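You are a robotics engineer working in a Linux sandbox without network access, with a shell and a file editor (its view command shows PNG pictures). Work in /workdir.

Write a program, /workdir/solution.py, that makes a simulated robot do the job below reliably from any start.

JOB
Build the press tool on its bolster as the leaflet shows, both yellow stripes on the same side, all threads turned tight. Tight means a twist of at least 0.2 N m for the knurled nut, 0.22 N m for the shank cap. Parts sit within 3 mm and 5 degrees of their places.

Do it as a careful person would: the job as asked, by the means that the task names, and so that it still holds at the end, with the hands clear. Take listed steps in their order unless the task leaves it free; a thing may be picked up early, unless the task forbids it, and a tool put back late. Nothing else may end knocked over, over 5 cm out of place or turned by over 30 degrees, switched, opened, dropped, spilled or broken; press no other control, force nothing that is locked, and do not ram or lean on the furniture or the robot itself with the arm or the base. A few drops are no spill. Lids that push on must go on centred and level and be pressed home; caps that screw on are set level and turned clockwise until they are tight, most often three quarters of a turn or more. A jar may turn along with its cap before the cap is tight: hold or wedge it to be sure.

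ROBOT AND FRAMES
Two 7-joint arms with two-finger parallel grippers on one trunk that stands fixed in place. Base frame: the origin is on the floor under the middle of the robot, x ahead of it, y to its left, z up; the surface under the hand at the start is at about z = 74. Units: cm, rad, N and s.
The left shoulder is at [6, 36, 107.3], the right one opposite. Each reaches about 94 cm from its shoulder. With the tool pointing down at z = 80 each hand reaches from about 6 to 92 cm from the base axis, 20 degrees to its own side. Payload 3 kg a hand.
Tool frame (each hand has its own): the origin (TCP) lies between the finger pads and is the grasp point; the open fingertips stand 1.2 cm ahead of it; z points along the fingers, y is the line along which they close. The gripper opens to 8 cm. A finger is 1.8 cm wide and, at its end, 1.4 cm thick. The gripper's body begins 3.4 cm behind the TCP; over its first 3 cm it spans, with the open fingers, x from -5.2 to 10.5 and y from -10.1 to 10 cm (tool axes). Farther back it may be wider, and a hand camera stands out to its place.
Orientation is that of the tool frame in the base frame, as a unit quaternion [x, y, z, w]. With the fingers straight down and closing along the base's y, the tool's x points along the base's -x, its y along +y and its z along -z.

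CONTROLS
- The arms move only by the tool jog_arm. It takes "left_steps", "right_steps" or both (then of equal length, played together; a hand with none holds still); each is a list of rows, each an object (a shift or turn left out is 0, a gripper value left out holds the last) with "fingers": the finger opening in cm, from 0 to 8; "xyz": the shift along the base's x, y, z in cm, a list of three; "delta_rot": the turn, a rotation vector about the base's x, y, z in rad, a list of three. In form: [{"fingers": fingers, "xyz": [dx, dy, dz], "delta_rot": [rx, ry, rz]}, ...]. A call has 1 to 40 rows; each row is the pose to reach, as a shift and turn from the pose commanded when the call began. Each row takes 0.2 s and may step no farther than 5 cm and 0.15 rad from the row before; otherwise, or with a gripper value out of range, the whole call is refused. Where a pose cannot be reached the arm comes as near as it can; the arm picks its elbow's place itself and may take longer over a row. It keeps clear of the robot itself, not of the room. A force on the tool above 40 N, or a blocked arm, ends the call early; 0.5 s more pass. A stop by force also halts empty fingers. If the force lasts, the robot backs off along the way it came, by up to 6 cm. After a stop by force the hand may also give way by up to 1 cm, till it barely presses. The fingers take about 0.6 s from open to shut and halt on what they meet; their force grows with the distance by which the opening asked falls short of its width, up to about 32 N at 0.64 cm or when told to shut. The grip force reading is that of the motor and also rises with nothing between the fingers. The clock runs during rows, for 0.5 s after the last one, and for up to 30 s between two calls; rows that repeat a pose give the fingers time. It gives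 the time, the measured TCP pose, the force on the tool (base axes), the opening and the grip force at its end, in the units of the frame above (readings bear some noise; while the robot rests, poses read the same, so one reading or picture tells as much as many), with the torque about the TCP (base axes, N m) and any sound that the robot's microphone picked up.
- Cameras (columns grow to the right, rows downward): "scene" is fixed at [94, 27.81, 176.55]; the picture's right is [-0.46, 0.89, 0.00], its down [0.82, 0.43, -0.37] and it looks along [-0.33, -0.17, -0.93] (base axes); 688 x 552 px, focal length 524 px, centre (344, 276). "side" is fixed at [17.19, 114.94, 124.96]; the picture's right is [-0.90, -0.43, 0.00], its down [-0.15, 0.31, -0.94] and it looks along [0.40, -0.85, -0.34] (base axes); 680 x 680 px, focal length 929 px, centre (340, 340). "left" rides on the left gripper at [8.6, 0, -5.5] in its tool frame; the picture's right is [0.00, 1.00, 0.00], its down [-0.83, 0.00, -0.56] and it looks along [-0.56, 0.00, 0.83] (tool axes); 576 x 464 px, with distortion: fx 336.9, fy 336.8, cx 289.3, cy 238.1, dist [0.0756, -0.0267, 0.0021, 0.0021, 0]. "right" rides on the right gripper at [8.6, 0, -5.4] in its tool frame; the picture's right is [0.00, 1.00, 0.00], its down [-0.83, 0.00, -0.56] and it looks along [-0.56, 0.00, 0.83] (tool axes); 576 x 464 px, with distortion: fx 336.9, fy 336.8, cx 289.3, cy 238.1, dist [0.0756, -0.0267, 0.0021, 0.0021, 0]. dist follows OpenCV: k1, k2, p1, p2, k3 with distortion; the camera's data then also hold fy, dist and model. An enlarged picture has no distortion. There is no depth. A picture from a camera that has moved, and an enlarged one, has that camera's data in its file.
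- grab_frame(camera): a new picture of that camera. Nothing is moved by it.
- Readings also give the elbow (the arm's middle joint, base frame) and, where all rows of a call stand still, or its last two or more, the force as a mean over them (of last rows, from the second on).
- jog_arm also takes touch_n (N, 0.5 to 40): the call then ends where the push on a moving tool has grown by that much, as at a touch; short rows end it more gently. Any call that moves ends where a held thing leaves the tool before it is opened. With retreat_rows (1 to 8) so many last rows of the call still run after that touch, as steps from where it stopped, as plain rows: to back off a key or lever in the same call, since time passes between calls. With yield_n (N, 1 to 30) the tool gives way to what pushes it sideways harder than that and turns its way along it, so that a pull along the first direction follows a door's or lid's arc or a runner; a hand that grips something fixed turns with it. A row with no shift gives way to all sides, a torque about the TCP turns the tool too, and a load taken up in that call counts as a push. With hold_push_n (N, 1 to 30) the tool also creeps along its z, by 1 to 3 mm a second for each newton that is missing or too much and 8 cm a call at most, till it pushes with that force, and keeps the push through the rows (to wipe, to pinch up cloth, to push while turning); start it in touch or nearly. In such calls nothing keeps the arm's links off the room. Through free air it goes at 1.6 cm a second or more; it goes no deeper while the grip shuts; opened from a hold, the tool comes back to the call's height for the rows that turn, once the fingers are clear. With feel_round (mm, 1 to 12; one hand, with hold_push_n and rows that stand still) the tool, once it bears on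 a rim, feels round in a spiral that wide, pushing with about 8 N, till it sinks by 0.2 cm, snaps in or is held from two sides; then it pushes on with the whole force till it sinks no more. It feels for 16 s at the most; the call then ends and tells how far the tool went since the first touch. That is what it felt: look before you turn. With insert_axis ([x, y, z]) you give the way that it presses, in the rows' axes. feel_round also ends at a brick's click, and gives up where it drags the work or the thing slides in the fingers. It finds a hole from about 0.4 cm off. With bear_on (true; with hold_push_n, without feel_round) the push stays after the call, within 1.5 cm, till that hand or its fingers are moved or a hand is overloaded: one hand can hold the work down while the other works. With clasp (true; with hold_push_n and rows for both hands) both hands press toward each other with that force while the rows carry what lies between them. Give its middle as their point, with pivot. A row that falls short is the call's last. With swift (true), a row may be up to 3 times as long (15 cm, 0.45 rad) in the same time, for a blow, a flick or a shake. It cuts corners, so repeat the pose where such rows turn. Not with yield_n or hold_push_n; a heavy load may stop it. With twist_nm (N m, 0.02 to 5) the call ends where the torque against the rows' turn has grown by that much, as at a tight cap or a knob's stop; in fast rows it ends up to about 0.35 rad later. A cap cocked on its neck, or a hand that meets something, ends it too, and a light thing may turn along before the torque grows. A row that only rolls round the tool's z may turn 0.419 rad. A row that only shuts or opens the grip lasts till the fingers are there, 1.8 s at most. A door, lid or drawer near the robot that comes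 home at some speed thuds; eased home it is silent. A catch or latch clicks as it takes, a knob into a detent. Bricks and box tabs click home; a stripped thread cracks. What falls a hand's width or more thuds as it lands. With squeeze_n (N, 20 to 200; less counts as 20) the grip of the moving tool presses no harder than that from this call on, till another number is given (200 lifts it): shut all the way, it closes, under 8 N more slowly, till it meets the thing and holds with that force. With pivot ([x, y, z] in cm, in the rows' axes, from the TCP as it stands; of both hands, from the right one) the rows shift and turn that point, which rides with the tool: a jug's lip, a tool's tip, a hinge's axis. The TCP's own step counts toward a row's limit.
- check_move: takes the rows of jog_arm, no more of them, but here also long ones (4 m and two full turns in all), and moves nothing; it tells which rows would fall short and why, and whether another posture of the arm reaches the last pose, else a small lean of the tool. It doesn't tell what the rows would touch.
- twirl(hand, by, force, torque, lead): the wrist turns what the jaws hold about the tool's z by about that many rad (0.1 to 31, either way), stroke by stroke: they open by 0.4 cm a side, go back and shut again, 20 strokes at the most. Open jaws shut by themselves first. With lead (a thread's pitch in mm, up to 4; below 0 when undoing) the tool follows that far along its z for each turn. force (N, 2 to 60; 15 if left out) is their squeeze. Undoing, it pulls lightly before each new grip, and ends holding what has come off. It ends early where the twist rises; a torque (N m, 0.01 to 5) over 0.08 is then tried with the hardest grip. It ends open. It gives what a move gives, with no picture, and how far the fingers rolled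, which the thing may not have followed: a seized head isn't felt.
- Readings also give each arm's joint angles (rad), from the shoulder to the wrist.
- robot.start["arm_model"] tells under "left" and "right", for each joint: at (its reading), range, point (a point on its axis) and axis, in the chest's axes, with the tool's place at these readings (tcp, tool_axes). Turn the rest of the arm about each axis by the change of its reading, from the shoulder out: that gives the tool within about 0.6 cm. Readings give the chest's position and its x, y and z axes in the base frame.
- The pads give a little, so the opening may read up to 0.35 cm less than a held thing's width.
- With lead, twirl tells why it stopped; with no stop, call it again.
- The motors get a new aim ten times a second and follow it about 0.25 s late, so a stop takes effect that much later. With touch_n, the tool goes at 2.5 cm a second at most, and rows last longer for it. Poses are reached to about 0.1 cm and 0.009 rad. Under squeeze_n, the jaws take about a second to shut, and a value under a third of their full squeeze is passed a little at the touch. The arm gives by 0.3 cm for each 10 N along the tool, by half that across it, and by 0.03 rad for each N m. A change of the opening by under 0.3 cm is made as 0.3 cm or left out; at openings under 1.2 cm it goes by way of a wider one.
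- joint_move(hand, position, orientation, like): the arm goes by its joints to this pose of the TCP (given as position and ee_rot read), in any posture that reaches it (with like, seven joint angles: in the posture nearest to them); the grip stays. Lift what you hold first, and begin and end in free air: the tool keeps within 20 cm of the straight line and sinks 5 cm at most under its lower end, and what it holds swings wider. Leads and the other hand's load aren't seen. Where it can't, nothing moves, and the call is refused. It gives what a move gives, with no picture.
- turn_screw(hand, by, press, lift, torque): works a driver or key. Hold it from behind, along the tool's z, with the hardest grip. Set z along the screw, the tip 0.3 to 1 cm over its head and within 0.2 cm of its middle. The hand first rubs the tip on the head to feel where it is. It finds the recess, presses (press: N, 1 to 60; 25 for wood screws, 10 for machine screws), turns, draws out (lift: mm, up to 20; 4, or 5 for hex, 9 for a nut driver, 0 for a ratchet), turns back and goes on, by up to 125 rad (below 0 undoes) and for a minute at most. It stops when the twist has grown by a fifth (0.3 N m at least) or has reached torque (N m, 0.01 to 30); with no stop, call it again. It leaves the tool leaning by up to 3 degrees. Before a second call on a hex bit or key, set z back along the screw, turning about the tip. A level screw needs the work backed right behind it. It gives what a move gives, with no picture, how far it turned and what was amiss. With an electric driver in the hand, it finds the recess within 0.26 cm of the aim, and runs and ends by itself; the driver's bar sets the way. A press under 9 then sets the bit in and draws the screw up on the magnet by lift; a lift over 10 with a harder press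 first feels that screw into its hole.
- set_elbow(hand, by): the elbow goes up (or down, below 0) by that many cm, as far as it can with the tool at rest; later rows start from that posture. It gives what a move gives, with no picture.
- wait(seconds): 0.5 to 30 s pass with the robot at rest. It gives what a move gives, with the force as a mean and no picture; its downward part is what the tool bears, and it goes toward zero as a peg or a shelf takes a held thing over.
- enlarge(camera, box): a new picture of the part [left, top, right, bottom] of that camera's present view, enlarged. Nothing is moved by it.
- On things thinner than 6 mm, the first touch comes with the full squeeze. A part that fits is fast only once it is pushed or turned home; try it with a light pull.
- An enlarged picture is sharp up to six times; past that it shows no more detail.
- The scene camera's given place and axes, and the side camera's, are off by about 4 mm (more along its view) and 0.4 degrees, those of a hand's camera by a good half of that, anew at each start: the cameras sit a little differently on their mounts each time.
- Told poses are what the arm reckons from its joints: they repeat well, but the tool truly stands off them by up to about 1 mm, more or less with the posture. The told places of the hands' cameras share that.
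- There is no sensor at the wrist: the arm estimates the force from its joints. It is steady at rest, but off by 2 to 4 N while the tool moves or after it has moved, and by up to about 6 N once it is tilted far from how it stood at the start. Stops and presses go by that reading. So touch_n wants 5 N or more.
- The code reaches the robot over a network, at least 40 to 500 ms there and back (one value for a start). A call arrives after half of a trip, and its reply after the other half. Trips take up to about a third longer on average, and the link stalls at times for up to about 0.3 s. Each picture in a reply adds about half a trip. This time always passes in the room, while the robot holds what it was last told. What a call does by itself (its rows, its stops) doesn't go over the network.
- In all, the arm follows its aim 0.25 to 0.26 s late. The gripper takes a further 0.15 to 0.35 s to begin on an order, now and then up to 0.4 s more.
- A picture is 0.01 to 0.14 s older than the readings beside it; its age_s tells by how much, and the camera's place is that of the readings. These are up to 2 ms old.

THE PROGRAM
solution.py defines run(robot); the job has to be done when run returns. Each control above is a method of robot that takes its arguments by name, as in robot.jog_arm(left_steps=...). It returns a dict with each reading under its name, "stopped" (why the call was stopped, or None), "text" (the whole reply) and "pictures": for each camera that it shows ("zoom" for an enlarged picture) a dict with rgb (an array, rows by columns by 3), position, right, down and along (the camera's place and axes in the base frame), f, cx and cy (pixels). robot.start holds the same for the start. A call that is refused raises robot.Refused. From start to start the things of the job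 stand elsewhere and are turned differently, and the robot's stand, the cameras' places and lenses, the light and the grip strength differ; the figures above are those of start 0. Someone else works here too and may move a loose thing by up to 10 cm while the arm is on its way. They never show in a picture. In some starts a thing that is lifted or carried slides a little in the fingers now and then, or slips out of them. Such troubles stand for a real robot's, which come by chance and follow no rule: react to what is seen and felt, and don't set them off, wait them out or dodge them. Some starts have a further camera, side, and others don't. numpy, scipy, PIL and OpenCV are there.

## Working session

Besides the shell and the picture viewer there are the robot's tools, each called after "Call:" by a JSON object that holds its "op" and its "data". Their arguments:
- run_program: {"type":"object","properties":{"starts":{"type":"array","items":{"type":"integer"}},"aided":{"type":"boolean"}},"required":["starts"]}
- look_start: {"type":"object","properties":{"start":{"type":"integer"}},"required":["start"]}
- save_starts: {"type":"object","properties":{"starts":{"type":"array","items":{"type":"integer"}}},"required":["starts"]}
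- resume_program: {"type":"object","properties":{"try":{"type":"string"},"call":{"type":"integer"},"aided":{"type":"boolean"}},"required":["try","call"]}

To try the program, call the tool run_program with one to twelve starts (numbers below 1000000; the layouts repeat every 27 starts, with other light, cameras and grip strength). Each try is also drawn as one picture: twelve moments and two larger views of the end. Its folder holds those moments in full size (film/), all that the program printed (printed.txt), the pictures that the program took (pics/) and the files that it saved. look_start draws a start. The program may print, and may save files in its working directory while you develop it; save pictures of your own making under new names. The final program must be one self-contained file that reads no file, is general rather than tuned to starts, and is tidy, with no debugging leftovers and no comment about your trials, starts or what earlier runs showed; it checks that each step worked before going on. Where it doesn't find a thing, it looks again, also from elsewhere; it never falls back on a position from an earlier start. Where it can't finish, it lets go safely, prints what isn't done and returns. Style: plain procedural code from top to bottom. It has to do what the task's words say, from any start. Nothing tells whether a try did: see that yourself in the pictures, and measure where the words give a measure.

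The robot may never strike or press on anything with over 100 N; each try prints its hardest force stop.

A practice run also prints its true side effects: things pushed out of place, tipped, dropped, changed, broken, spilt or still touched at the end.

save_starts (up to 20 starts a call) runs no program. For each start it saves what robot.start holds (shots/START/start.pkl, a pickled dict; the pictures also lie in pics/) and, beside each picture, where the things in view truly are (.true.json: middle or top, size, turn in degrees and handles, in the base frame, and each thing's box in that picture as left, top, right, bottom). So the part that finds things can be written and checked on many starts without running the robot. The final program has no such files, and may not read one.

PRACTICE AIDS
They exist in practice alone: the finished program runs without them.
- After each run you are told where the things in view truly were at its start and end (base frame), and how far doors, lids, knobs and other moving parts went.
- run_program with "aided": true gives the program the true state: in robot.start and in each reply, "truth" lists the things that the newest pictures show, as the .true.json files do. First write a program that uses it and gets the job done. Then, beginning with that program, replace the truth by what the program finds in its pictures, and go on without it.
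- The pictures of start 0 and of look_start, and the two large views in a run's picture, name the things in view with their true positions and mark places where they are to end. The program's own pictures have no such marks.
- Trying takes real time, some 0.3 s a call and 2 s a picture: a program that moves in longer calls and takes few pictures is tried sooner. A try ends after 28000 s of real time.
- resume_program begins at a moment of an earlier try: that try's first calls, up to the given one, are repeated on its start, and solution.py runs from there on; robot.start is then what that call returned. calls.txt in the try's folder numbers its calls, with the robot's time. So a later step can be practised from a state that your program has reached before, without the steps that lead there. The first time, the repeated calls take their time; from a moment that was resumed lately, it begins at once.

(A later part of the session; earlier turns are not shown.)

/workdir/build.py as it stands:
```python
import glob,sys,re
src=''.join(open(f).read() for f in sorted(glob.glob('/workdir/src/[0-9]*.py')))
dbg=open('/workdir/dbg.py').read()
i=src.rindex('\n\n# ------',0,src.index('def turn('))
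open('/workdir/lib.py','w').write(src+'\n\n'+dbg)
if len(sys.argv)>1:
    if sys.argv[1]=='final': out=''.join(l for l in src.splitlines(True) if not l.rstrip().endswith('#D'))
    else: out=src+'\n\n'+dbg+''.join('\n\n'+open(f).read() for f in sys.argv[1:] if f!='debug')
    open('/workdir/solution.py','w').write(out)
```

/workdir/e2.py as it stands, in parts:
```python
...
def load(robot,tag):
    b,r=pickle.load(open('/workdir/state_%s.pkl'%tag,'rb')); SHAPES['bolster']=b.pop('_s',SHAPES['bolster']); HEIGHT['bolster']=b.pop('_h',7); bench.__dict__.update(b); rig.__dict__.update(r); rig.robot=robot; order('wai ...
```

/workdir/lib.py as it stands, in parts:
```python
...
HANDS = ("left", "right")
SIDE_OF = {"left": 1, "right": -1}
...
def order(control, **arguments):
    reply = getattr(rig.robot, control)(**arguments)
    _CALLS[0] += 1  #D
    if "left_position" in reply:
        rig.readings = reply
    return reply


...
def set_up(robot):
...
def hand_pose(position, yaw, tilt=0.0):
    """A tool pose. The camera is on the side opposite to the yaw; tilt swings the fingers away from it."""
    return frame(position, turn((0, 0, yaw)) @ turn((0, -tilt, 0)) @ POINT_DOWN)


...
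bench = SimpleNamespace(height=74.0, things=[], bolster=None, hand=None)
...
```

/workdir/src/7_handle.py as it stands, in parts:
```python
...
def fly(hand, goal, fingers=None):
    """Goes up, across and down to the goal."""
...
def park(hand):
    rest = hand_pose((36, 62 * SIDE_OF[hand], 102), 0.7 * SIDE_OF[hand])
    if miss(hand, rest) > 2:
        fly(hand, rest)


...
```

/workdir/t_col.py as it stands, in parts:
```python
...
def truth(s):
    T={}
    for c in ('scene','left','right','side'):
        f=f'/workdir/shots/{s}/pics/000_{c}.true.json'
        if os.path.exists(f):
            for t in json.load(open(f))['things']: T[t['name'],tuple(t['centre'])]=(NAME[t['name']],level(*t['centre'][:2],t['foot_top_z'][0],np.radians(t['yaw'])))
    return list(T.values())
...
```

View /workdir/v/a.jpg

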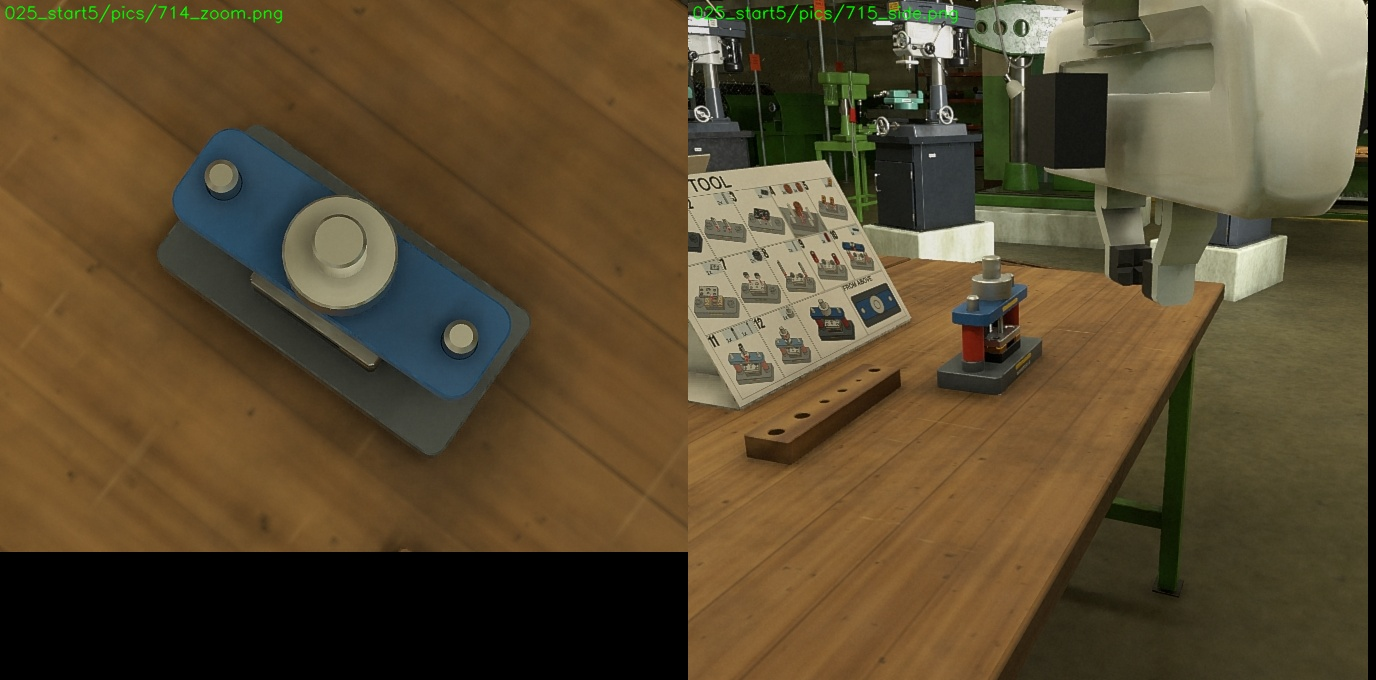

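```bash
cd /workdir && cat runs/025_start5/pics/714_zoom.json | head -c 600; echo; cat > e3.py <<'E'
def run(robot):
    set_up(robot)
    bench.things=[]
    for h in HANDS: park(h)
    r=order('grab_frame',camera='scene'); H,W=r['pictures']['scene']['rgb'].shape[:2]
    out=dict(start={k:v for k,v in robot.start.items() if k!='pictures'},lens=robot.start['pictures'],truth=r['truth'],full=r['pictures']['scene'],tiles={})
    for n in (2,6):
        for i in range(n):
            for j in range(n):
                box=[round(W*j/n),round(H*i/n),round(W*(j+1)/n),round(H*(i+1)/n)]
                p=dict(order('enlarge',camera='scene',box=box)['pictures']['zoom']); p['box']=box
                p['jpg']=cv2.imencode('.jpg',p.pop('rgb'),[1,97,cv2.IMWRITE_JPEG_SAMPLING_FACTOR,cv2.IMWRITE_JPEG_SAMPLING_FACTOR_444])[1]; out['tiles'][n,i,j]=p
    out['hand']=[]
    for h in HANDS:
        for y in (40,12):
            fly(h,hand_pose((62,y*SIDE_OF[h],104),0,-.2),fingers=8)
            p=dict(order('enlarge',camera=h,box=[0,0,576,464])['pictures']['zoom']); out['hand'].append(p)
        park(h)
    pickle.dump(out,open('survey.pkl','wb'))
E
python3 build.py e2.py e3.py; df -h /workdir | tail -1; du -sh runs
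```

```text
{"position": [81.58, 18.01, 184.89], "right": [-0.6118, 0.791, 0.0], "down": [0.7786, 0.6022, -0.1764], "along": [-0.1396, -0.1079, -0.9843], "f": 2145.4, "cx": 371.6, "cy": 233.1, "age_s": 0.026}
/dev/vda        252G  2.2G   79G   3% /
597M	runs
```

Call:
{"op": "run_program", "data": {"starts": [54,28,57,58,60,62,63,65,68,69,70,72], "aided": true}}

```text
start 54: the program ran to its end; ended at 33 s after 53 calls; force stops 0; side effects: none; picture: runs/026_start54/film.png
truly, at the start (base frame, cm): die set bolster middle [70.3, 4.3, 77.5], turned -100.0 degrees; guide pillar middle [84.1, 39.9, 80.5], turned -105.0 degrees; dowel pin middle [81.8, 31.4, 77.1], turned -105.0 degrees; strip guide middle [59.2, 17.1, 74.4], turned -11.0 degrees; urethane spring middle [65.8, -33.4, 76.5], turned -115.0 degrees; guide pillar middle [82.9, 35.5, 80.5], turned -105.0 degrees; dowel pin middle [80.9, 27.9, 77.1], turned -105.0 degrees; strip guide middle [92.1, 34.3, 74.4], turned 4.0 degrees; urethane spring middle [65.3, -25.6, 76.5], turned -47.0 degrees; die plate middle [65.8, 29.1, 74.7], turned 111.0 degrees; stripper plate middle [63.8, -13.6, 74.5], turned 100.0 degrees; punch plate middle [80.2, -15.3, 75.4], turned 32.0 degrees; small die button middle [69.5, 42.0, 74.7], turned -115.0 degrees; thin punch middle [80.0, 24.4, 78.7], turned -105.0 degrees; large die button middle [56.1, 9.2, 74.7], turned -163.0 degrees; thick punch middle [79.0, 20.6, 78.7], turned -105.0 degrees
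truly, at the end (base frame, cm): die set bolster middle [70.3, 4.3, 77.5], turned -100.0 degrees; guide pillar middle [84.1, 39.9, 80.5], turned -105.0 degrees; dowel pin middle [81.8, 31.4, 77.1], turned -105.0 degrees; strip guide middle [59.2, 17.1, 74.4], turned -11.0 degrees; urethane spring middle [65.8, -33.4, 76.5], turned -115.0 degrees; guide pillar middle [82.9, 35.5, 80.5], turned -105.0 degrees; dowel pin middle [80.9, 27.9, 77.1], turned -105.0 degrees; strip guide middle [92.1, 34.3, 74.4], turned 4.0 degrees; urethane spring middle [65.3, -25.6, 76.5], turned -47.0 degrees; die plate middle [65.8, 29.1, 74.7], turned 111.0 degrees; stripper plate middle [63.8, -13.6, 74.5], turned 100.0 degrees; punch plate middle [80.2, -15.3, 75.4], turned 32.0 degrees; small die button middle [69.5, 42.0, 74.7], turned -115.0 degrees; thin punch middle [80.0, 24.4, 78.7], turned -105.0 degrees; large die button middle [56.1, 9.2, 74.7], turned -163.0 degrees; thick punch middle [79.0, 20.6, 78.7], turned -105.0 degrees

start 28: the program ran to its end; ended at 38 s after 53 calls; force stops 0; side effects: none; picture: runs/026_start28/film.png
truly, at the start (base frame, cm): die set bolster middle [71.2, -4.8, 77.5], turned -93.0 degrees; guide pillar middle [79.0, 30.5, 80.5], turned -90.0 degrees; dowel pin middle [79.0, 21.7, 77.1], turned -90.0 degrees; strip guide middle [83.9, 2.7, 74.4], turned 159.0 degrees; urethane spring middle [60.7, 5.0, 76.5], turned 127.0 degrees; guide pillar middle [79.0, 26.0, 80.5], turned -90.0 degrees; dowel pin middle [79.0, 18.1, 77.1], turned -90.0 degrees; strip guide middle [85.5, 17.8, 74.4], turned 161.0 degrees; urethane spring middle [82.2, -20.8, 76.5], turned -43.0 degrees; die plate middle [64.3, 15.6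, 74.7], turned -36.0 degrees; stripper plate middle [52.2, -20.3, 74.5], turned -142.0 degrees; punch plate middle [77.7, -36.2, 75.4], turned 107.0 degrees; small die button middle [55.4, -7.8, 74.7], turned 88.0 degrees; thin punch middle [79.0, 14.5, 78.7], turned -90.0 degrees; large die button middle [68.2, 24.1, 74.7], turned -66.0 degrees; thick punch middle [79.0, 10.5, 78.7], turned -90.0 degrees
truly, at the end (base frame, cm): die set bolster middle [71.2, -4.8, 77.5], turned -93.0 degrees; guide pillar middle [79.0, 30.5, 80.5], turned -90.0 degrees; dowel pin middle [79.0, 21.7, 77.1], turned -90.0 degrees; strip guide middle [83.9, 2.7, 74.4], turned 159.0 degrees; urethane spring middle [60.7, 5.0, 76.5], turned 127.0 degrees; guide pillar middle [79.0, 26.0, 80.5], turned -90.0 degrees; dowel pin middle [79.0, 18.1, 77.1], turned -90.0 degrees; strip guide middle [85.5, 17.8, 74.4], turned 161.0 degrees; urethane spring middle [82.2, -20.8, 76.5], turned -43.0 degrees; die plate middle [64.3, 15.6, 74.7], turned -36.0 degrees; stripper plate middle [52.2, -20.3, 74.5], turned -142.0 degrees; punch plate middle [77.7, -36.2, 75.4], turned 107.0 degrees; small die button middle [55.4, -7.8, 74.7], turned 88.0 degrees; thin punch middle [79.0, 14.5, 78.7], turned -90.0 degrees; large die button middle [68.2, 24.1, 74.7], turned -66.0 degrees; thick punch middle [79.0, 10.5, 78.7], turned -90.0 degrees

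start 57: the program ran to its end; ended at 55 s after 53 calls; force stops 0; side effects: none; picture: runs/026_start57/film.png
truly, at the start (base frame, cm): die set bolster middle [77.5, -4.9, 77.5], turned 3.0 degrees; guide pillar middle [83.5, 24.0, 80.5], turned -94.0 degrees; dowel pin middle [82.9, 15.2, 77.1], turned -94.0 degrees; strip guide middle [71.9, 5.7, 74.4], turned 69.0 degrees; urethane spring middle [63.2, -27.1, 76.5], turned 61.0 degrees; guide pillar middle [83.2, 19.5, 80.5], turned -94.0 degrees; dowel pin middle [82.6, 11.6, 77.1], turned -94.0 degrees; strip guide middle [63.2, -1.6, 74.4], turned -134.0 degrees; urethane spring middle [56.2, -36.4, 76.5], turned 17.0 degrees; die plate middle [58.2, 27.5, 74.7], turned 157.0 degrees; stripper plate middle [72.2, -16.4, 74.5], turned 173.0 degrees; punch plate middle [88.0, -40.9, 75.4], turned 29.0 degrees; small die button middle [63.1, 12.0, 74.7], turned 112.0 degrees; thin punch middle [82.3, 8.0, 78.7], turned -94.0 degrees; large die button middle [83.4, 40.0, 74.7], turned 29.0 degrees; thick punch middle [82.1, 4.0, 78.7], turned -94.0 degrees
truly, at the end (base frame, cm): die set bolster middle [77.5, -4.9, 77.5], turned 3.0 degrees; guide pillar middle [83.5, 24.0, 80.5], turned -94.0 degrees; dowel pin middle [82.9, 15.2, 77.1], turned -94.0 degrees; strip guide middle [71.9, 5.7, 74.4], turned 69.0 degrees; urethane spring middle [63.2, -27.1, 76.5], turned 61.0 degrees; guide pillar middle [83.2, 19.5, 80.5], turned -94.0 degrees; dowel pin middle [82.6, 11.6, 77.1], turned -94.0 degrees; strip guide middle [63.2, -1.6, 74.4], turned -134.0 degrees; urethane spring middle [56.2, -36.4, 76.5], turned 17.0 degrees; die plate middle [58.2, 27.5, 74.7], turned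 157.0 degrees; stripper plate middle [72.2, -16.4, 74.5], turned 173.0 degrees; punch plate middle [88.0, -40.9, 75.4], turned 29.0 degrees; small die button middle [63.1, 12.0, 74.7], turned 112.0 degrees; thin punch middle [82.3, 8.0, 78.7], turned -94.0 degrees; large die button middle [83.4, 40.0, 74.7], turned 29.0 degrees; thick punch middle [82.1, 4.0, 78.7], turned -94.0 degrees

start 58: the program ran to its end; ended at 38 s after 53 calls; force stops 0; side effects: none; picture: runs/026_start58/film.png
truly, at the start (base frame, cm): die set bolster middle [69.7, -3.6, 77.5], turned 166.0 degrees; guide pillar middle [78.6, 26.7, 80.5], turned -95.0 degrees; dowel pin middle [77.8, 18.0, 77.1], turned -95.0 degrees; strip guide middle [81.8, 43.6, 74.4], turned 166.0 degrees; urethane spring middle [77.4, -23.6, 76.5], turned 124.0 degrees; guide pillar middle [78.2, 22.2, 80.5], turned -95.0 degrees; dowel pin middle [77.5, 14.4, 77.1], turned -95.0 degrees; strip guide middle [53.5, 27.0, 74.4], turned 118.0 degrees; urethane spring middle [50.7, -6.1, 76.5], turned 160.0 degrees; die plate middle [59.2, 17.5, 74.7], turned 54.0 degrees; stripper plate middle [69.9, -16.2, 74.5], turned -167.0 degrees; punch plate middle [56.0, -29.7, 75.4], turned 31.0 degrees; small die button middle [54.9, 7.7, 74.7], turned 71.0 degrees; thin punch middle [77.2, 10.8, 78.7], turned -95.0 degrees; large die button middle [50.7, 13.4, 74.7], turned -89.0 degrees; thick punch middle [76.8, 6.8, 78.7], turned -95.0 degrees
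truly, at the end (base frame, cm): die set bolster middle [69.7, -3.6, 77.5], turned 166.0 degrees; guide pillar middle [78.6, 26.7, 80.5], turned -95.0 degrees; dowel pin middle [77.8, 18.0, 77.1], turned -95.0 degrees; strip guide middle [81.8, 43.6, 74.4], turned 166.0 degrees; urethane spring middle [77.4, -23.6, 76.5], turned 124.0 degrees; guide pillar middle [78.2, 22.2, 80.5], turned -95.0 degrees; dowel pin middle [77.5, 14.4, 77.1], turned -95.0 degrees; strip guide middle [53.5, 27.0, 74.4], turned 118.0 degrees; urethane spring middle [50.7, -6.1, 76.5], turned 160.0 degrees; die plate middle [59.2, 17.5, 74.7], turned 54.0 degrees; stripper plate middle [69.9, -16.2, 74.5], turned -167.0 degrees; punch plate middle [56.0, -29.7, 75.4], turned 31.0 degrees; small die button middle [54.9, 7.7, 74.7], turned 71.0 degrees; thin punch middle [77.2, 10.8, 78.7], turned -95.0 degrees; large die button middle [50.7, 13.4, 74.7], turned -89.0 degrees; thick punch middle [76.8, 6.8, 78.7], turned -95.0 degrees

start 60: the program ran to its end; ended at 53 s after 53 calls; force stops 0; side effects: none; picture: runs/026_start60/film.png
truly, at the start (base frame, cm): die set bolster middle [67.9, 19.0, 77.5], turned -91.0 degrees; guide pillar middle [80.6, 41.0, 80.5], turned -87.0 degrees; dowel pin middle [81.0, 32.2, 77.1], turned -87.0 degrees; strip guide middle [83.0, 47.6, 74.4], turned 167.0 degrees; urethane spring middle [80.3, 13.8, 76.5], turned 82.0 degrees; guide pillar middle [80.8, 36.5, 80.5], turned -87.0 degrees; dowel pin middle [81.2, 28.6, 77.1], turned -87.0 degrees; strip guide middle [69.5, 58.3, 74.4], turned 25.0 degrees; urethane spring middle [67.8, -24.5, 76.5], turned 59.0 degrees; die plate middle [55.0, 34.5, 74.7],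 turned -178.0 degrees; stripper plate middle [63.7, -11.7, 74.5], turned -45.0 degrees; punch plate middle [77.2, -6.4, 75.4], turned 122.0 degrees; small die button middle [58.8, 18.4, 74.7], turned 65.0 degrees; thin punch middle [81.4, 25.0, 78.7], turned -87.0 degrees; large die button middle [52.0, 20.1, 74.7], turned 88.0 degrees; thick punch middle [81.5, 21.0, 78.7], turned -87.0 degrees
truly, at the end (base frame, cm): die set bolster middle [67.9, 19.0, 77.5], turned -91.0 degrees; guide pillar middle [80.6, 41.0, 80.5], turned -87.0 degrees; dowel pin middle [81.0, 32.2, 77.1], turned -87.0 degrees; strip guide middle [83.0, 47.6, 74.4], turned 167.0 degrees; urethane spring middle [80.3, 13.8, 76.5], turned 82.0 degrees; guide pillar middle [80.8, 36.5, 80.5], turned -87.0 degrees; dowel pin middle [81.2, 28.6, 77.1], turned -87.0 degrees; strip guide middle [69.5, 58.3, 74.4], turned 25.0 degrees; urethane spring middle [67.8, -24.5, 76.5], turned 59.0 degrees; die plate middle [55.0, 34.5, 74.7], turned -178.0 degrees; stripper plate middle [63.7, -11.7, 74.5], turned -45.0 degrees; punch plate middle [77.2, -6.4, 75.4], turned 122.0 degrees; small die button middle [58.8, 18.4, 74.7], turned 65.0 degrees; thin punch middle [81.4, 25.0, 78.7], turned -87.0 degrees; large die button middle [52.0, 20.1, 74.7], turned 88.0 degrees; thick punch middle [81.5, 21.0, 78.7], turned -87.0 degrees

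start 62: the program ran to its end; ended at 25 s after 53 calls; force stops 0; side effects: none; picture: runs/026_start62/film.png
truly, at the start (base frame, cm): die set bolster middle [71.2, -3.3, 77.5], turned -60.0 degrees; guide pillar middle [79.8, 32.7, 80.5], turned -97.0 degrees; dowel pin middle [78.8, 23.9, 77.1], turned -97.0 degrees; strip guide middle [91.8, 25.6, 74.4], turned 133.0 degrees; urethane spring middle [48.7, -15.7, 76.5], turned 75.0 degrees; guide pillar middle [79.3, 28.2, 80.5], turned -97.0 degrees; dowel pin middle [78.3, 20.4, 77.1], turned -97.0 degrees; strip guide middle [57.6, 22.2, 74.4], turned -50.0 degrees; urethane spring middle [63.3, -18.6, 76.5], turned -165.0 degrees; die plate middle [67.4, 15.9, 74.7], turned -82.0 degrees; stripper plate middle [68.2, -49.3, 74.5], turned 171.0 degrees; punch plate middle [78.7, -35.8, 75.4], turned -91.0 degrees; small die button middle [84.0, 2.5, 74.7], turned 85.0 degrees; thin punch middle [77.9, 16.8, 78.7], turned -97.0 degrees; large die button middle [52.9, 27.6, 74.7], turned -90.0 degrees; thick punch middle [77.4, 12.8, 78.7], turned -97.0 degrees
truly, at the end (base frame, cm): die set bolster middle [71.2, -3.3, 77.5], turned -60.0 degrees; guide pillar middle [79.8, 32.7, 80.5], turned -97.0 degrees; dowel pin middle [78.8, 23.9, 77.1], turned -97.0 degrees; strip guide middle [91.8, 25.6, 74.4], turned 133.0 degrees; urethane spring middle [48.7, -15.7, 76.5], turned 75.0 degrees; guide pillar middle [79.3, 28.2, 80.5], turned -97.0 degrees; dowel pin middle [78.3, 20.4, 77.1], turned -97.0 degrees; strip guide middle [57.6, 22.2, 74.4], turned -50.0 degrees; urethane spring middle [63.3, -18.6, 76.5], turned -165.0 degrees; die plate middle [67.4, 15.9, 74.7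], turned -82.0 degrees; stripper plate middle [68.2, -49.3, 74.5], turned 171.0 degrees; punch plate middle [78.7, -35.8, 75.4], turned -91.0 degrees; small die button middle [84.0, 2.5, 74.7], turned 85.0 degrees; thin punch middle [77.9, 16.8, 78.7], turned -97.0 degrees; large die button middle [52.9, 27.6, 74.7], turned -90.0 degrees; thick punch middle [77.4, 12.8, 78.7], turned -97.0 degrees

start 63: the program ran to its end; ended at 42 s after 53 calls; force stops 0; side effects: none; picture: runs/026_start63/film.png
truly, at the start (base frame, cm): die set bolster middle [67.7, 10.1, 77.5], turned 54.0 degrees; guide pillar middle [78.2, 50.7, 80.5], turned -100.0 degrees; dowel pin middle [76.7, 42.0, 77.1], turned -100.0 degrees; strip guide middle [64.3, 33.3, 74.4], turned -98.0 degrees; urethane spring middle [67.6, -36.3, 76.5], turned -10.0 degrees; guide pillar middle [77.4, 46.2, 80.5], turned -100.0 degrees; dowel pin middle [76.1, 38.4, 77.1], turned -100.0 degrees; strip guide middle [64.4, 52.5, 74.4], turned 5.0 degrees; urethane spring middle [68.2, -15.8, 76.5], turned 104.0 degrees; die plate middle [56.8, 45.7, 74.7], turned 30.0 degrees; stripper plate middle [50.5, 12.1, 74.5], turned 117.0 degrees; punch plate middle [84.3, -21.5, 75.4], turned 68.0 degrees; small die button middle [63.9, 38.4, 74.7], turned 152.0 degrees; thin punch middle [75.5, 34.9, 78.7], turned -100.0 degrees; large die button middle [55.4, 20.2, 74.7], turned 48.0 degrees; thick punch middle [74.9, 30.9, 78.7], turned -100.0 degrees
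truly, at the end (base frame, cm): die set bolster middle [67.7, 10.1, 77.5], turned 54.0 degrees; guide pillar middle [78.2, 50.7, 80.5], turned -100.0 degrees; dowel pin middle [76.7, 42.0, 77.1], turned -100.0 degrees; strip guide middle [64.3, 33.3, 74.4], turned -98.0 degrees; urethane spring middle [67.6, -36.3, 76.5], turned -10.0 degrees; guide pillar middle [77.4, 46.2, 80.5], turned -100.0 degrees; dowel pin middle [76.1, 38.4, 77.1], turned -100.0 degrees; strip guide middle [64.4, 52.5, 74.4], turned 5.0 degrees; urethane spring middle [68.2, -15.8, 76.5], turned 104.0 degrees; die plate middle [56.8, 45.7, 74.7], turned 30.0 degrees; stripper plate middle [50.5, 12.1, 74.5], turned 117.0 degrees; punch plate middle [84.3, -21.5, 75.4], turned 68.0 degrees; small die button middle [63.9, 38.4, 74.7], turned 152.0 degrees; thin punch middle [75.5, 34.9, 78.7], turned -100.0 degrees; large die button middle [55.4, 20.2, 74.7], turned 48.0 degrees; thick punch middle [74.9, 30.9, 78.7], turned -100.0 degrees

start 65: the program ran to its end; ended at 34 s after 53 calls; force stops 0; side effects: none; picture: runs/026_start65/film.png
truly, at the start (base frame, cm): die set bolster middle [74.6, -9.7, 77.5], turned -117.0 degrees; guide pillar middle [80.0, 25.8, 80.5], turned -86.0 degrees; dowel pin middle [80.6, 17.0, 77.1], turned -86.0 degrees; strip guide middle [76.3, 32.6, 74.4], turned -27.0 degrees; urethane spring middle [56.4, -5.9, 76.5], turned -63.0 degrees; guide pillar middle [80.3, 21.3, 80.5], turned -86.0 degrees; dowel pin middle [80.9, 13.4, 77.1], turned -86.0 degrees; strip guide middle [57.6, 8.8, 74.4], turned 64.0 degrees; urethane spring middle [60.3, -19.2, 76.5], turned -121.0 degrees; die plate middle [65.4, 26.4,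 74.7], turned -142.0 degrees; stripper plate middle [87.5, -6.8, 74.5], turned -83.0 degrees; punch plate middle [88.8, -30.2, 75.4], turned 1.0 degrees; small die button middle [65.1, 15.8, 74.7], turned 160.0 degrees; thin punch middle [81.1, 9.8, 78.7], turned -86.0 degrees; large die button middle [64.2, 43.0, 74.7], turned 15.0 degrees; thick punch middle [81.4, 5.8, 78.7], turned -86.0 degrees
truly, at the end (base frame, cm): die set bolster middle [74.6, -9.7, 77.5], turned -117.0 degrees; guide pillar middle [80.0, 25.8, 80.5], turned -86.0 degrees; dowel pin middle [80.6, 17.0, 77.1], turned -86.0 degrees; strip guide middle [76.3, 32.6, 74.4], turned -27.0 degrees; urethane spring middle [56.4, -5.9, 76.5], turned -63.0 degrees; guide pillar middle [80.3, 21.3, 80.5], turned -86.0 degrees; dowel pin middle [80.9, 13.4, 77.1], turned -86.0 degrees; strip guide middle [57.6, 8.8, 74.4], turned 64.0 degrees; urethane spring middle [60.3, -19.2, 76.5], turned -121.0 degrees; die plate middle [65.4, 26.4, 74.7], turned -142.0 degrees; stripper plate middle [87.5, -6.8, 74.5], turned -83.0 degrees; punch plate middle [88.8, -30.2, 75.4], turned 1.0 degrees; small die button middle [65.1, 15.8, 74.7], turned 160.0 degrees; thin punch middle [81.1, 9.8, 78.7], turned -86.0 degrees; large die button middle [64.2, 43.0, 74.7], turned 15.0 degrees; thick punch middle [81.4, 5.8, 78.7], turned -86.0 degrees

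start 68: the program ran to its end; ended at 33 s after 53 calls; force stops 0; side effects: none; picture: runs/026_start68/film.png
truly, at the start (base frame, cm): die set bolster middle [75.2, 6.9, 77.5], turned 56.0 degrees; guide pillar middle [85.0, 41.8, 80.5], turned -91.0 degrees; dowel pin middle [84.9, 33.0, 77.1], turned -91.0 degrees; strip guide middle [56.1, 10.1, 74.4], turned -85.0 degrees; urethane spring middle [58.1, -15.6, 76.5], turned -104.0 degrees; guide pillar middle [84.9, 37.3, 80.5], turned -91.0 degrees; dowel pin middle [84.8, 29.4, 77.1], turned -91.0 degrees; strip guide middle [74.6, 39.4, 74.4], turned 3.0 degrees; urethane spring middle [83.1, -17.2, 76.5], turned -115.0 degrees; die plate middle [71.7, 25.5, 74.7], turned -71.0 degrees; stripper plate middle [74.4, -9.1, 74.5], turned -180.0 degrees; punch plate middle [92.4, -25.4, 75.4], turned -174.0 degrees; small die button middle [55.2, 25.6, 74.7], turned 40.0 degrees; thin punch middle [84.8, 25.8, 78.7], turned -91.0 degrees; large die button middle [54.5, 21.2, 74.7], turned -63.0 degrees; thick punch middle [84.8, 21.8, 78.7], turned -91.0 degrees
truly, at the end (base frame, cm): die set bolster middle [75.2, 6.9, 77.5], turned 56.0 degrees; guide pillar middle [85.0, 41.8, 80.5], turned -91.0 degrees; dowel pin middle [84.9, 33.0, 77.1], turned -91.0 degrees; strip guide middle [56.1, 10.1, 74.4], turned -85.0 degrees; urethane spring middle [58.1, -15.6, 76.5], turned -104.0 degrees; guide pillar middle [84.9, 37.3, 80.5], turned -91.0 degrees; dowel pin middle [84.8, 29.4, 77.1], turned -91.0 degrees; strip guide middle [74.6, 39.4, 74.4], turned 3.0 degrees; urethane spring middle [83.1, -17.2, 76.5], turned -115.0 degrees; die plate middle [71.7, 25.5, 74.7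], turned -71.0 degrees; stripper plate middle [74.4, -9.1, 74.5], turned -180.0 degrees; punch plate middle [92.4, -25.4, 75.4], turned -174.0 degrees; small die button middle [55.2, 25.6, 74.7], turned 40.0 degrees; thin punch middle [84.8, 25.8, 78.7], turned -91.0 degrees; large die button middle [54.5, 21.2, 74.7], turned -63.0 degrees; thick punch middle [84.8, 21.8, 78.7], turned -91.0 degrees

start 69: the program ran to its end; ended at 46 s after 53 calls; force stops 0; side effects: none; picture: runs/026_start69/film.png
truly, at the start (base frame, cm): die set bolster middle [72.0, 18.5, 77.5], turned 0.0 degrees; guide pillar middle [79.0, 47.3, 80.5], turned -99.0 degrees; dowel pin middle [77.6, 38.6, 77.1], turned -99.0 degrees; strip guide middle [86.1, 50.5, 74.4], turned 9.0 degrees; urethane spring middle [68.1, 6.0, 76.5], turned -13.0 degrees; guide pillar middle [78.3, 42.8, 80.5], turned -99.0 degrees; dowel pin middle [77.0, 35.0, 77.1], turned -99.0 degrees; strip guide middle [62.6, 31.4, 74.4], turned -114.0 degrees; urethane spring middle [79.6, 6.7, 76.5], turned -76.0 degrees; die plate middle [64.1, 60.8, 74.7], turned -37.0 degrees; stripper plate middle [67.7, -0.8, 74.5], turned 2.0 degrees; punch plate middle [79.1, -10.5, 75.4], turned -90.0 degrees; small die button middle [53.2, 49.3, 74.7], turned -17.0 degrees; thin punch middle [76.5, 31.5, 78.7], turned -99.0 degrees; large die button middle [54.9, 43.4, 74.7], turned 123.0 degrees; thick punch middle [75.8, 27.5, 78.7], turned -99.0 degrees
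truly, at the end (base frame, cm): die set bolster middle [72.0, 18.5, 77.5], turned 0.0 degrees; guide pillar middle [79.0, 47.3, 80.5], turned -99.0 degrees; dowel pin middle [77.6, 38.6, 77.1], turned -99.0 degrees; strip guide middle [86.1, 50.5, 74.4], turned 9.0 degrees; urethane spring middle [68.1, 6.0, 76.5], turned -13.0 degrees; guide pillar middle [78.3, 42.8, 80.5], turned -99.0 degrees; dowel pin middle [77.0, 35.0, 77.1], turned -99.0 degrees; strip guide middle [62.6, 31.4, 74.4], turned -114.0 degrees; urethane spring middle [79.6, 6.7, 76.5], turned -76.0 degrees; die plate middle [64.1, 60.8, 74.7], turned -37.0 degrees; stripper plate middle [67.7, -0.8, 74.5], turned 2.0 degrees; punch plate middle [79.1, -10.5, 75.4], turned -90.0 degrees; small die button middle [53.2, 49.3, 74.7], turned -17.0 degrees; thin punch middle [76.5, 31.5, 78.7], turned -99.0 degrees; large die button middle [54.9, 43.4, 74.7], turned 123.0 degrees; thick punch middle [75.8, 27.5, 78.7], turned -99.0 degrees

start 70: the program ran to its end; ended at 29 s after 53 calls; force stops 0; side effects: none; picture: runs/026_start70/film.png
truly, at the start (base frame, cm): die set bolster middle [76.1, 0.4, 77.5], turned -173.0 degrees; guide pillar middle [77.2, 39.8, 80.5], turned -95.0 degrees; dowel pin middle [76.4, 31.0, 77.1], turned -95.0 degrees; strip guide middle [87.1, 36.6, 74.4], turned 108.0 degrees; urethane spring middle [58.0, -4.2, 76.5], turned 70.0 degrees; guide pillar middle [76.8, 35.3, 80.5], turned -95.0 degrees; dowel pin middle [76.1, 27.4, 77.1], turned -95.0 degrees; strip guide middle [63.7, 25.8, 74.4], turned -169.0 degrees; urethane spring middle [50.5, -1.1, 76.5], turned -33.0 degrees; die plate middle [51.0, 17.5, 74.7], turned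 -73.0 degrees; stripper plate middle [59.7, 3.8, 74.5], turned -37.0 degrees; punch plate middle [73.0, -17.8, 75.4], turned 50.0 degrees; small die button middle [60.0, 20.2, 74.7], turned 73.0 degrees; thin punch middle [75.8, 23.8, 78.7], turned -95.0 degrees; large die button middle [51.0, 5.3, 74.7], turned 115.0 degrees; thick punch middle [75.5, 19.9, 78.7], turned -95.0 degrees
truly, at the end (base frame, cm): die set bolster middle [76.1, 0.4, 77.5], turned -173.0 degrees; guide pillar middle [77.2, 39.8, 80.5], turned -95.0 degrees; dowel pin middle [76.4, 31.0, 77.1], turned -95.0 degrees; strip guide middle [87.1, 36.6, 74.4], turned 108.0 degrees; urethane spring middle [58.0, -4.2, 76.5], turned 70.0 degrees; guide pillar middle [76.8, 35.3, 80.5], turned -95.0 degrees; dowel pin middle [76.1, 27.4, 77.1], turned -95.0 degrees; strip guide middle [63.7, 25.8, 74.4], turned -169.0 degrees; urethane spring middle [50.5, -1.1, 76.5], turned -33.0 degrees; die plate middle [51.0, 17.5, 74.7], turned -73.0 degrees; stripper plate middle [59.7, 3.8, 74.5], turned -37.0 degrees; punch plate middle [73.0, -17.8, 75.4], turned 50.0 degrees; small die button middle [60.0, 20.2, 74.7], turned 73.0 degrees; thin punch middle [75.8, 23.8, 78.7], turned -95.0 degrees; large die button middle [51.0, 5.3, 74.7], turned 115.0 degrees; thick punch middle [75.5, 19.9, 78.7], turned -95.0 degrees

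start 72: the program ran to its end; ended at 27 s after 53 calls; force stops 0; side effects: none; picture: runs/026_start72/film.png
truly, at the start (base frame, cm): die set bolster middle [79.7, 10.1, 77.5], turned -91.0 degrees; guide pillar middle [81.2, 44.9, 80.5], turned -108.0 degrees; dowel pin middle [78.6, 36.5, 77.1], turned -108.0 degrees; strip guide middle [67.5, 43.1, 74.4], turned -34.0 degrees; urethane spring middle [75.2, -32.9, 76.5], turned 104.0 degrees; guide pillar middle [79.9, 40.6, 80.5], turned -108.0 degrees; dowel pin middle [77.5, 33.1, 77.1], turned -108.0 degrees; strip guide middle [55.6, 19.9, 74.4], turned 29.0 degrees; urethane spring middle [74.3, -17.5, 76.5], turned -78.0 degrees; die plate middle [59.3, 31.9, 74.7], turned 131.0 degrees; stripper plate middle [72.4, -7.0, 74.5], turned 141.0 degrees; punch plate middle [83.3, -15.0, 75.4], turned -100.0 degrees; small die button middle [88.4, 22.2, 74.7], turned -29.0 degrees; thin punch middle [76.4, 29.6, 78.7], turned -108.0 degrees; large die button middle [62.3, -7.3, 74.7], turned 57.0 degrees; thick punch middle [75.2, 25.8, 78.7], turned -108.0 degrees
truly, at the end (base frame, cm): die set bolster middle [79.7, 10.1, 77.5], turned -91.0 degrees; guide pillar middle [81.2, 44.9, 80.5], turned -108.0 degrees; dowel pin middle [78.6, 36.5, 77.1], turned -108.0 degrees; strip guide middle [67.5, 43.1, 74.4], turned -34.0 degrees; urethane spring middle [75.2, -32.9, 76.5], turned 104.0 degrees; guide pillar middle [79.9, 40.6, 80.5], turned -108.0 degrees; dowel pin middle [77.5, 33.1, 77.1], turned -108.0 degrees; strip guide middle [55.6, 19.9, 74.4], turned 29.0 degrees; urethane spring middle [74.3, -17.5, 76.5], turned -78.0 degrees; die plate middle [59.3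, 31.9, 74.7], turned 131.0 degrees; stripper plate middle [72.4, -7.0, 74.5], turned 141.0 degrees; punch plate middle [83.3, -15.0, 75.4], turned -100.0 degrees; small die button middle [88.4, 22.2, 74.7], turned -29.0 degrees; thin punch middle [76.4, 29.6, 78.7], turned -108.0 degrees; large die button middle [62.3, -7.3, 74.7], turned 57.0 degrees; thick punch middle [75.2, 25.8, 78.7], turned -108.0 degrees
```

```bash
cd /workdir
python3 - <<'E'
import pickle,glob,cv2,numpy as np
ims=[]
for f in sorted(glob.glob('runs/026_*/survey.pkl')):
    d=pickle.load(open(f,'rb')); im=d['full']['rgb'][:,:,::-1].copy(); cv2.putText(im,f[14:16]+' '+str(d['full']['position']),(5,20),0,.6,(0,255,0),1); ims.append(cv2.resize(im,(516,414),interpolation=cv2.INTER_AREA))
cv2.imwrite('v/a.jpg',np.vstack([np.hstack(ims[i:i+4]) for i in (0,4,8)]))
print({k:v for k,v in d['full'].items() if k!='rgb'}); print({k:v for k,v in d['tiles'][6,0,1].items() if k!='jpg'});print({k:v for k,v in d['tiles'][2,1,1].items() if k!='jpg'})
E
```

```text
{'position': array([ 51.07,  35.47, 174.46]), 'right': array([-0.8725, -0.4885,  0.    ]), 'down': array([-0.4524,  0.808 , -0.3773]), 'along': array([ 0.1843, -0.3292, -0.9261]), 'f': 507.7, 'cx': 344.0, 'cy': 276.0, 'age_s': 0.04}
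{'position': array([ 51.07,  35.47, 174.46]), 'right': array([-0.8725, -0.4885,  0.    ]), 'down': array([-0.4524,  0.808 , -0.3773]), 'along': array([ 0.1843, -0.3292, -0.9261]), 'f': 3046.3, 'cx': 1376.0, 'cy': 1656.0, 'age_s': 0.014, 'box': [115, 0, 229, 92]}
{'position': array([ 51.07,  35.47, 174.46]), 'right': array([-0.8725, -0.4885,  0.    ]), 'down': array([-0.4524,  0.808 , -0.3773]), 'along': array([ 0.1843, -0.3292, -0.9261]), 'f': 1015.4, 'cx': 0.0, 'cy': 0.0, 'age_s': 0.034, 'box': [344, 276, 688, 552]}
```

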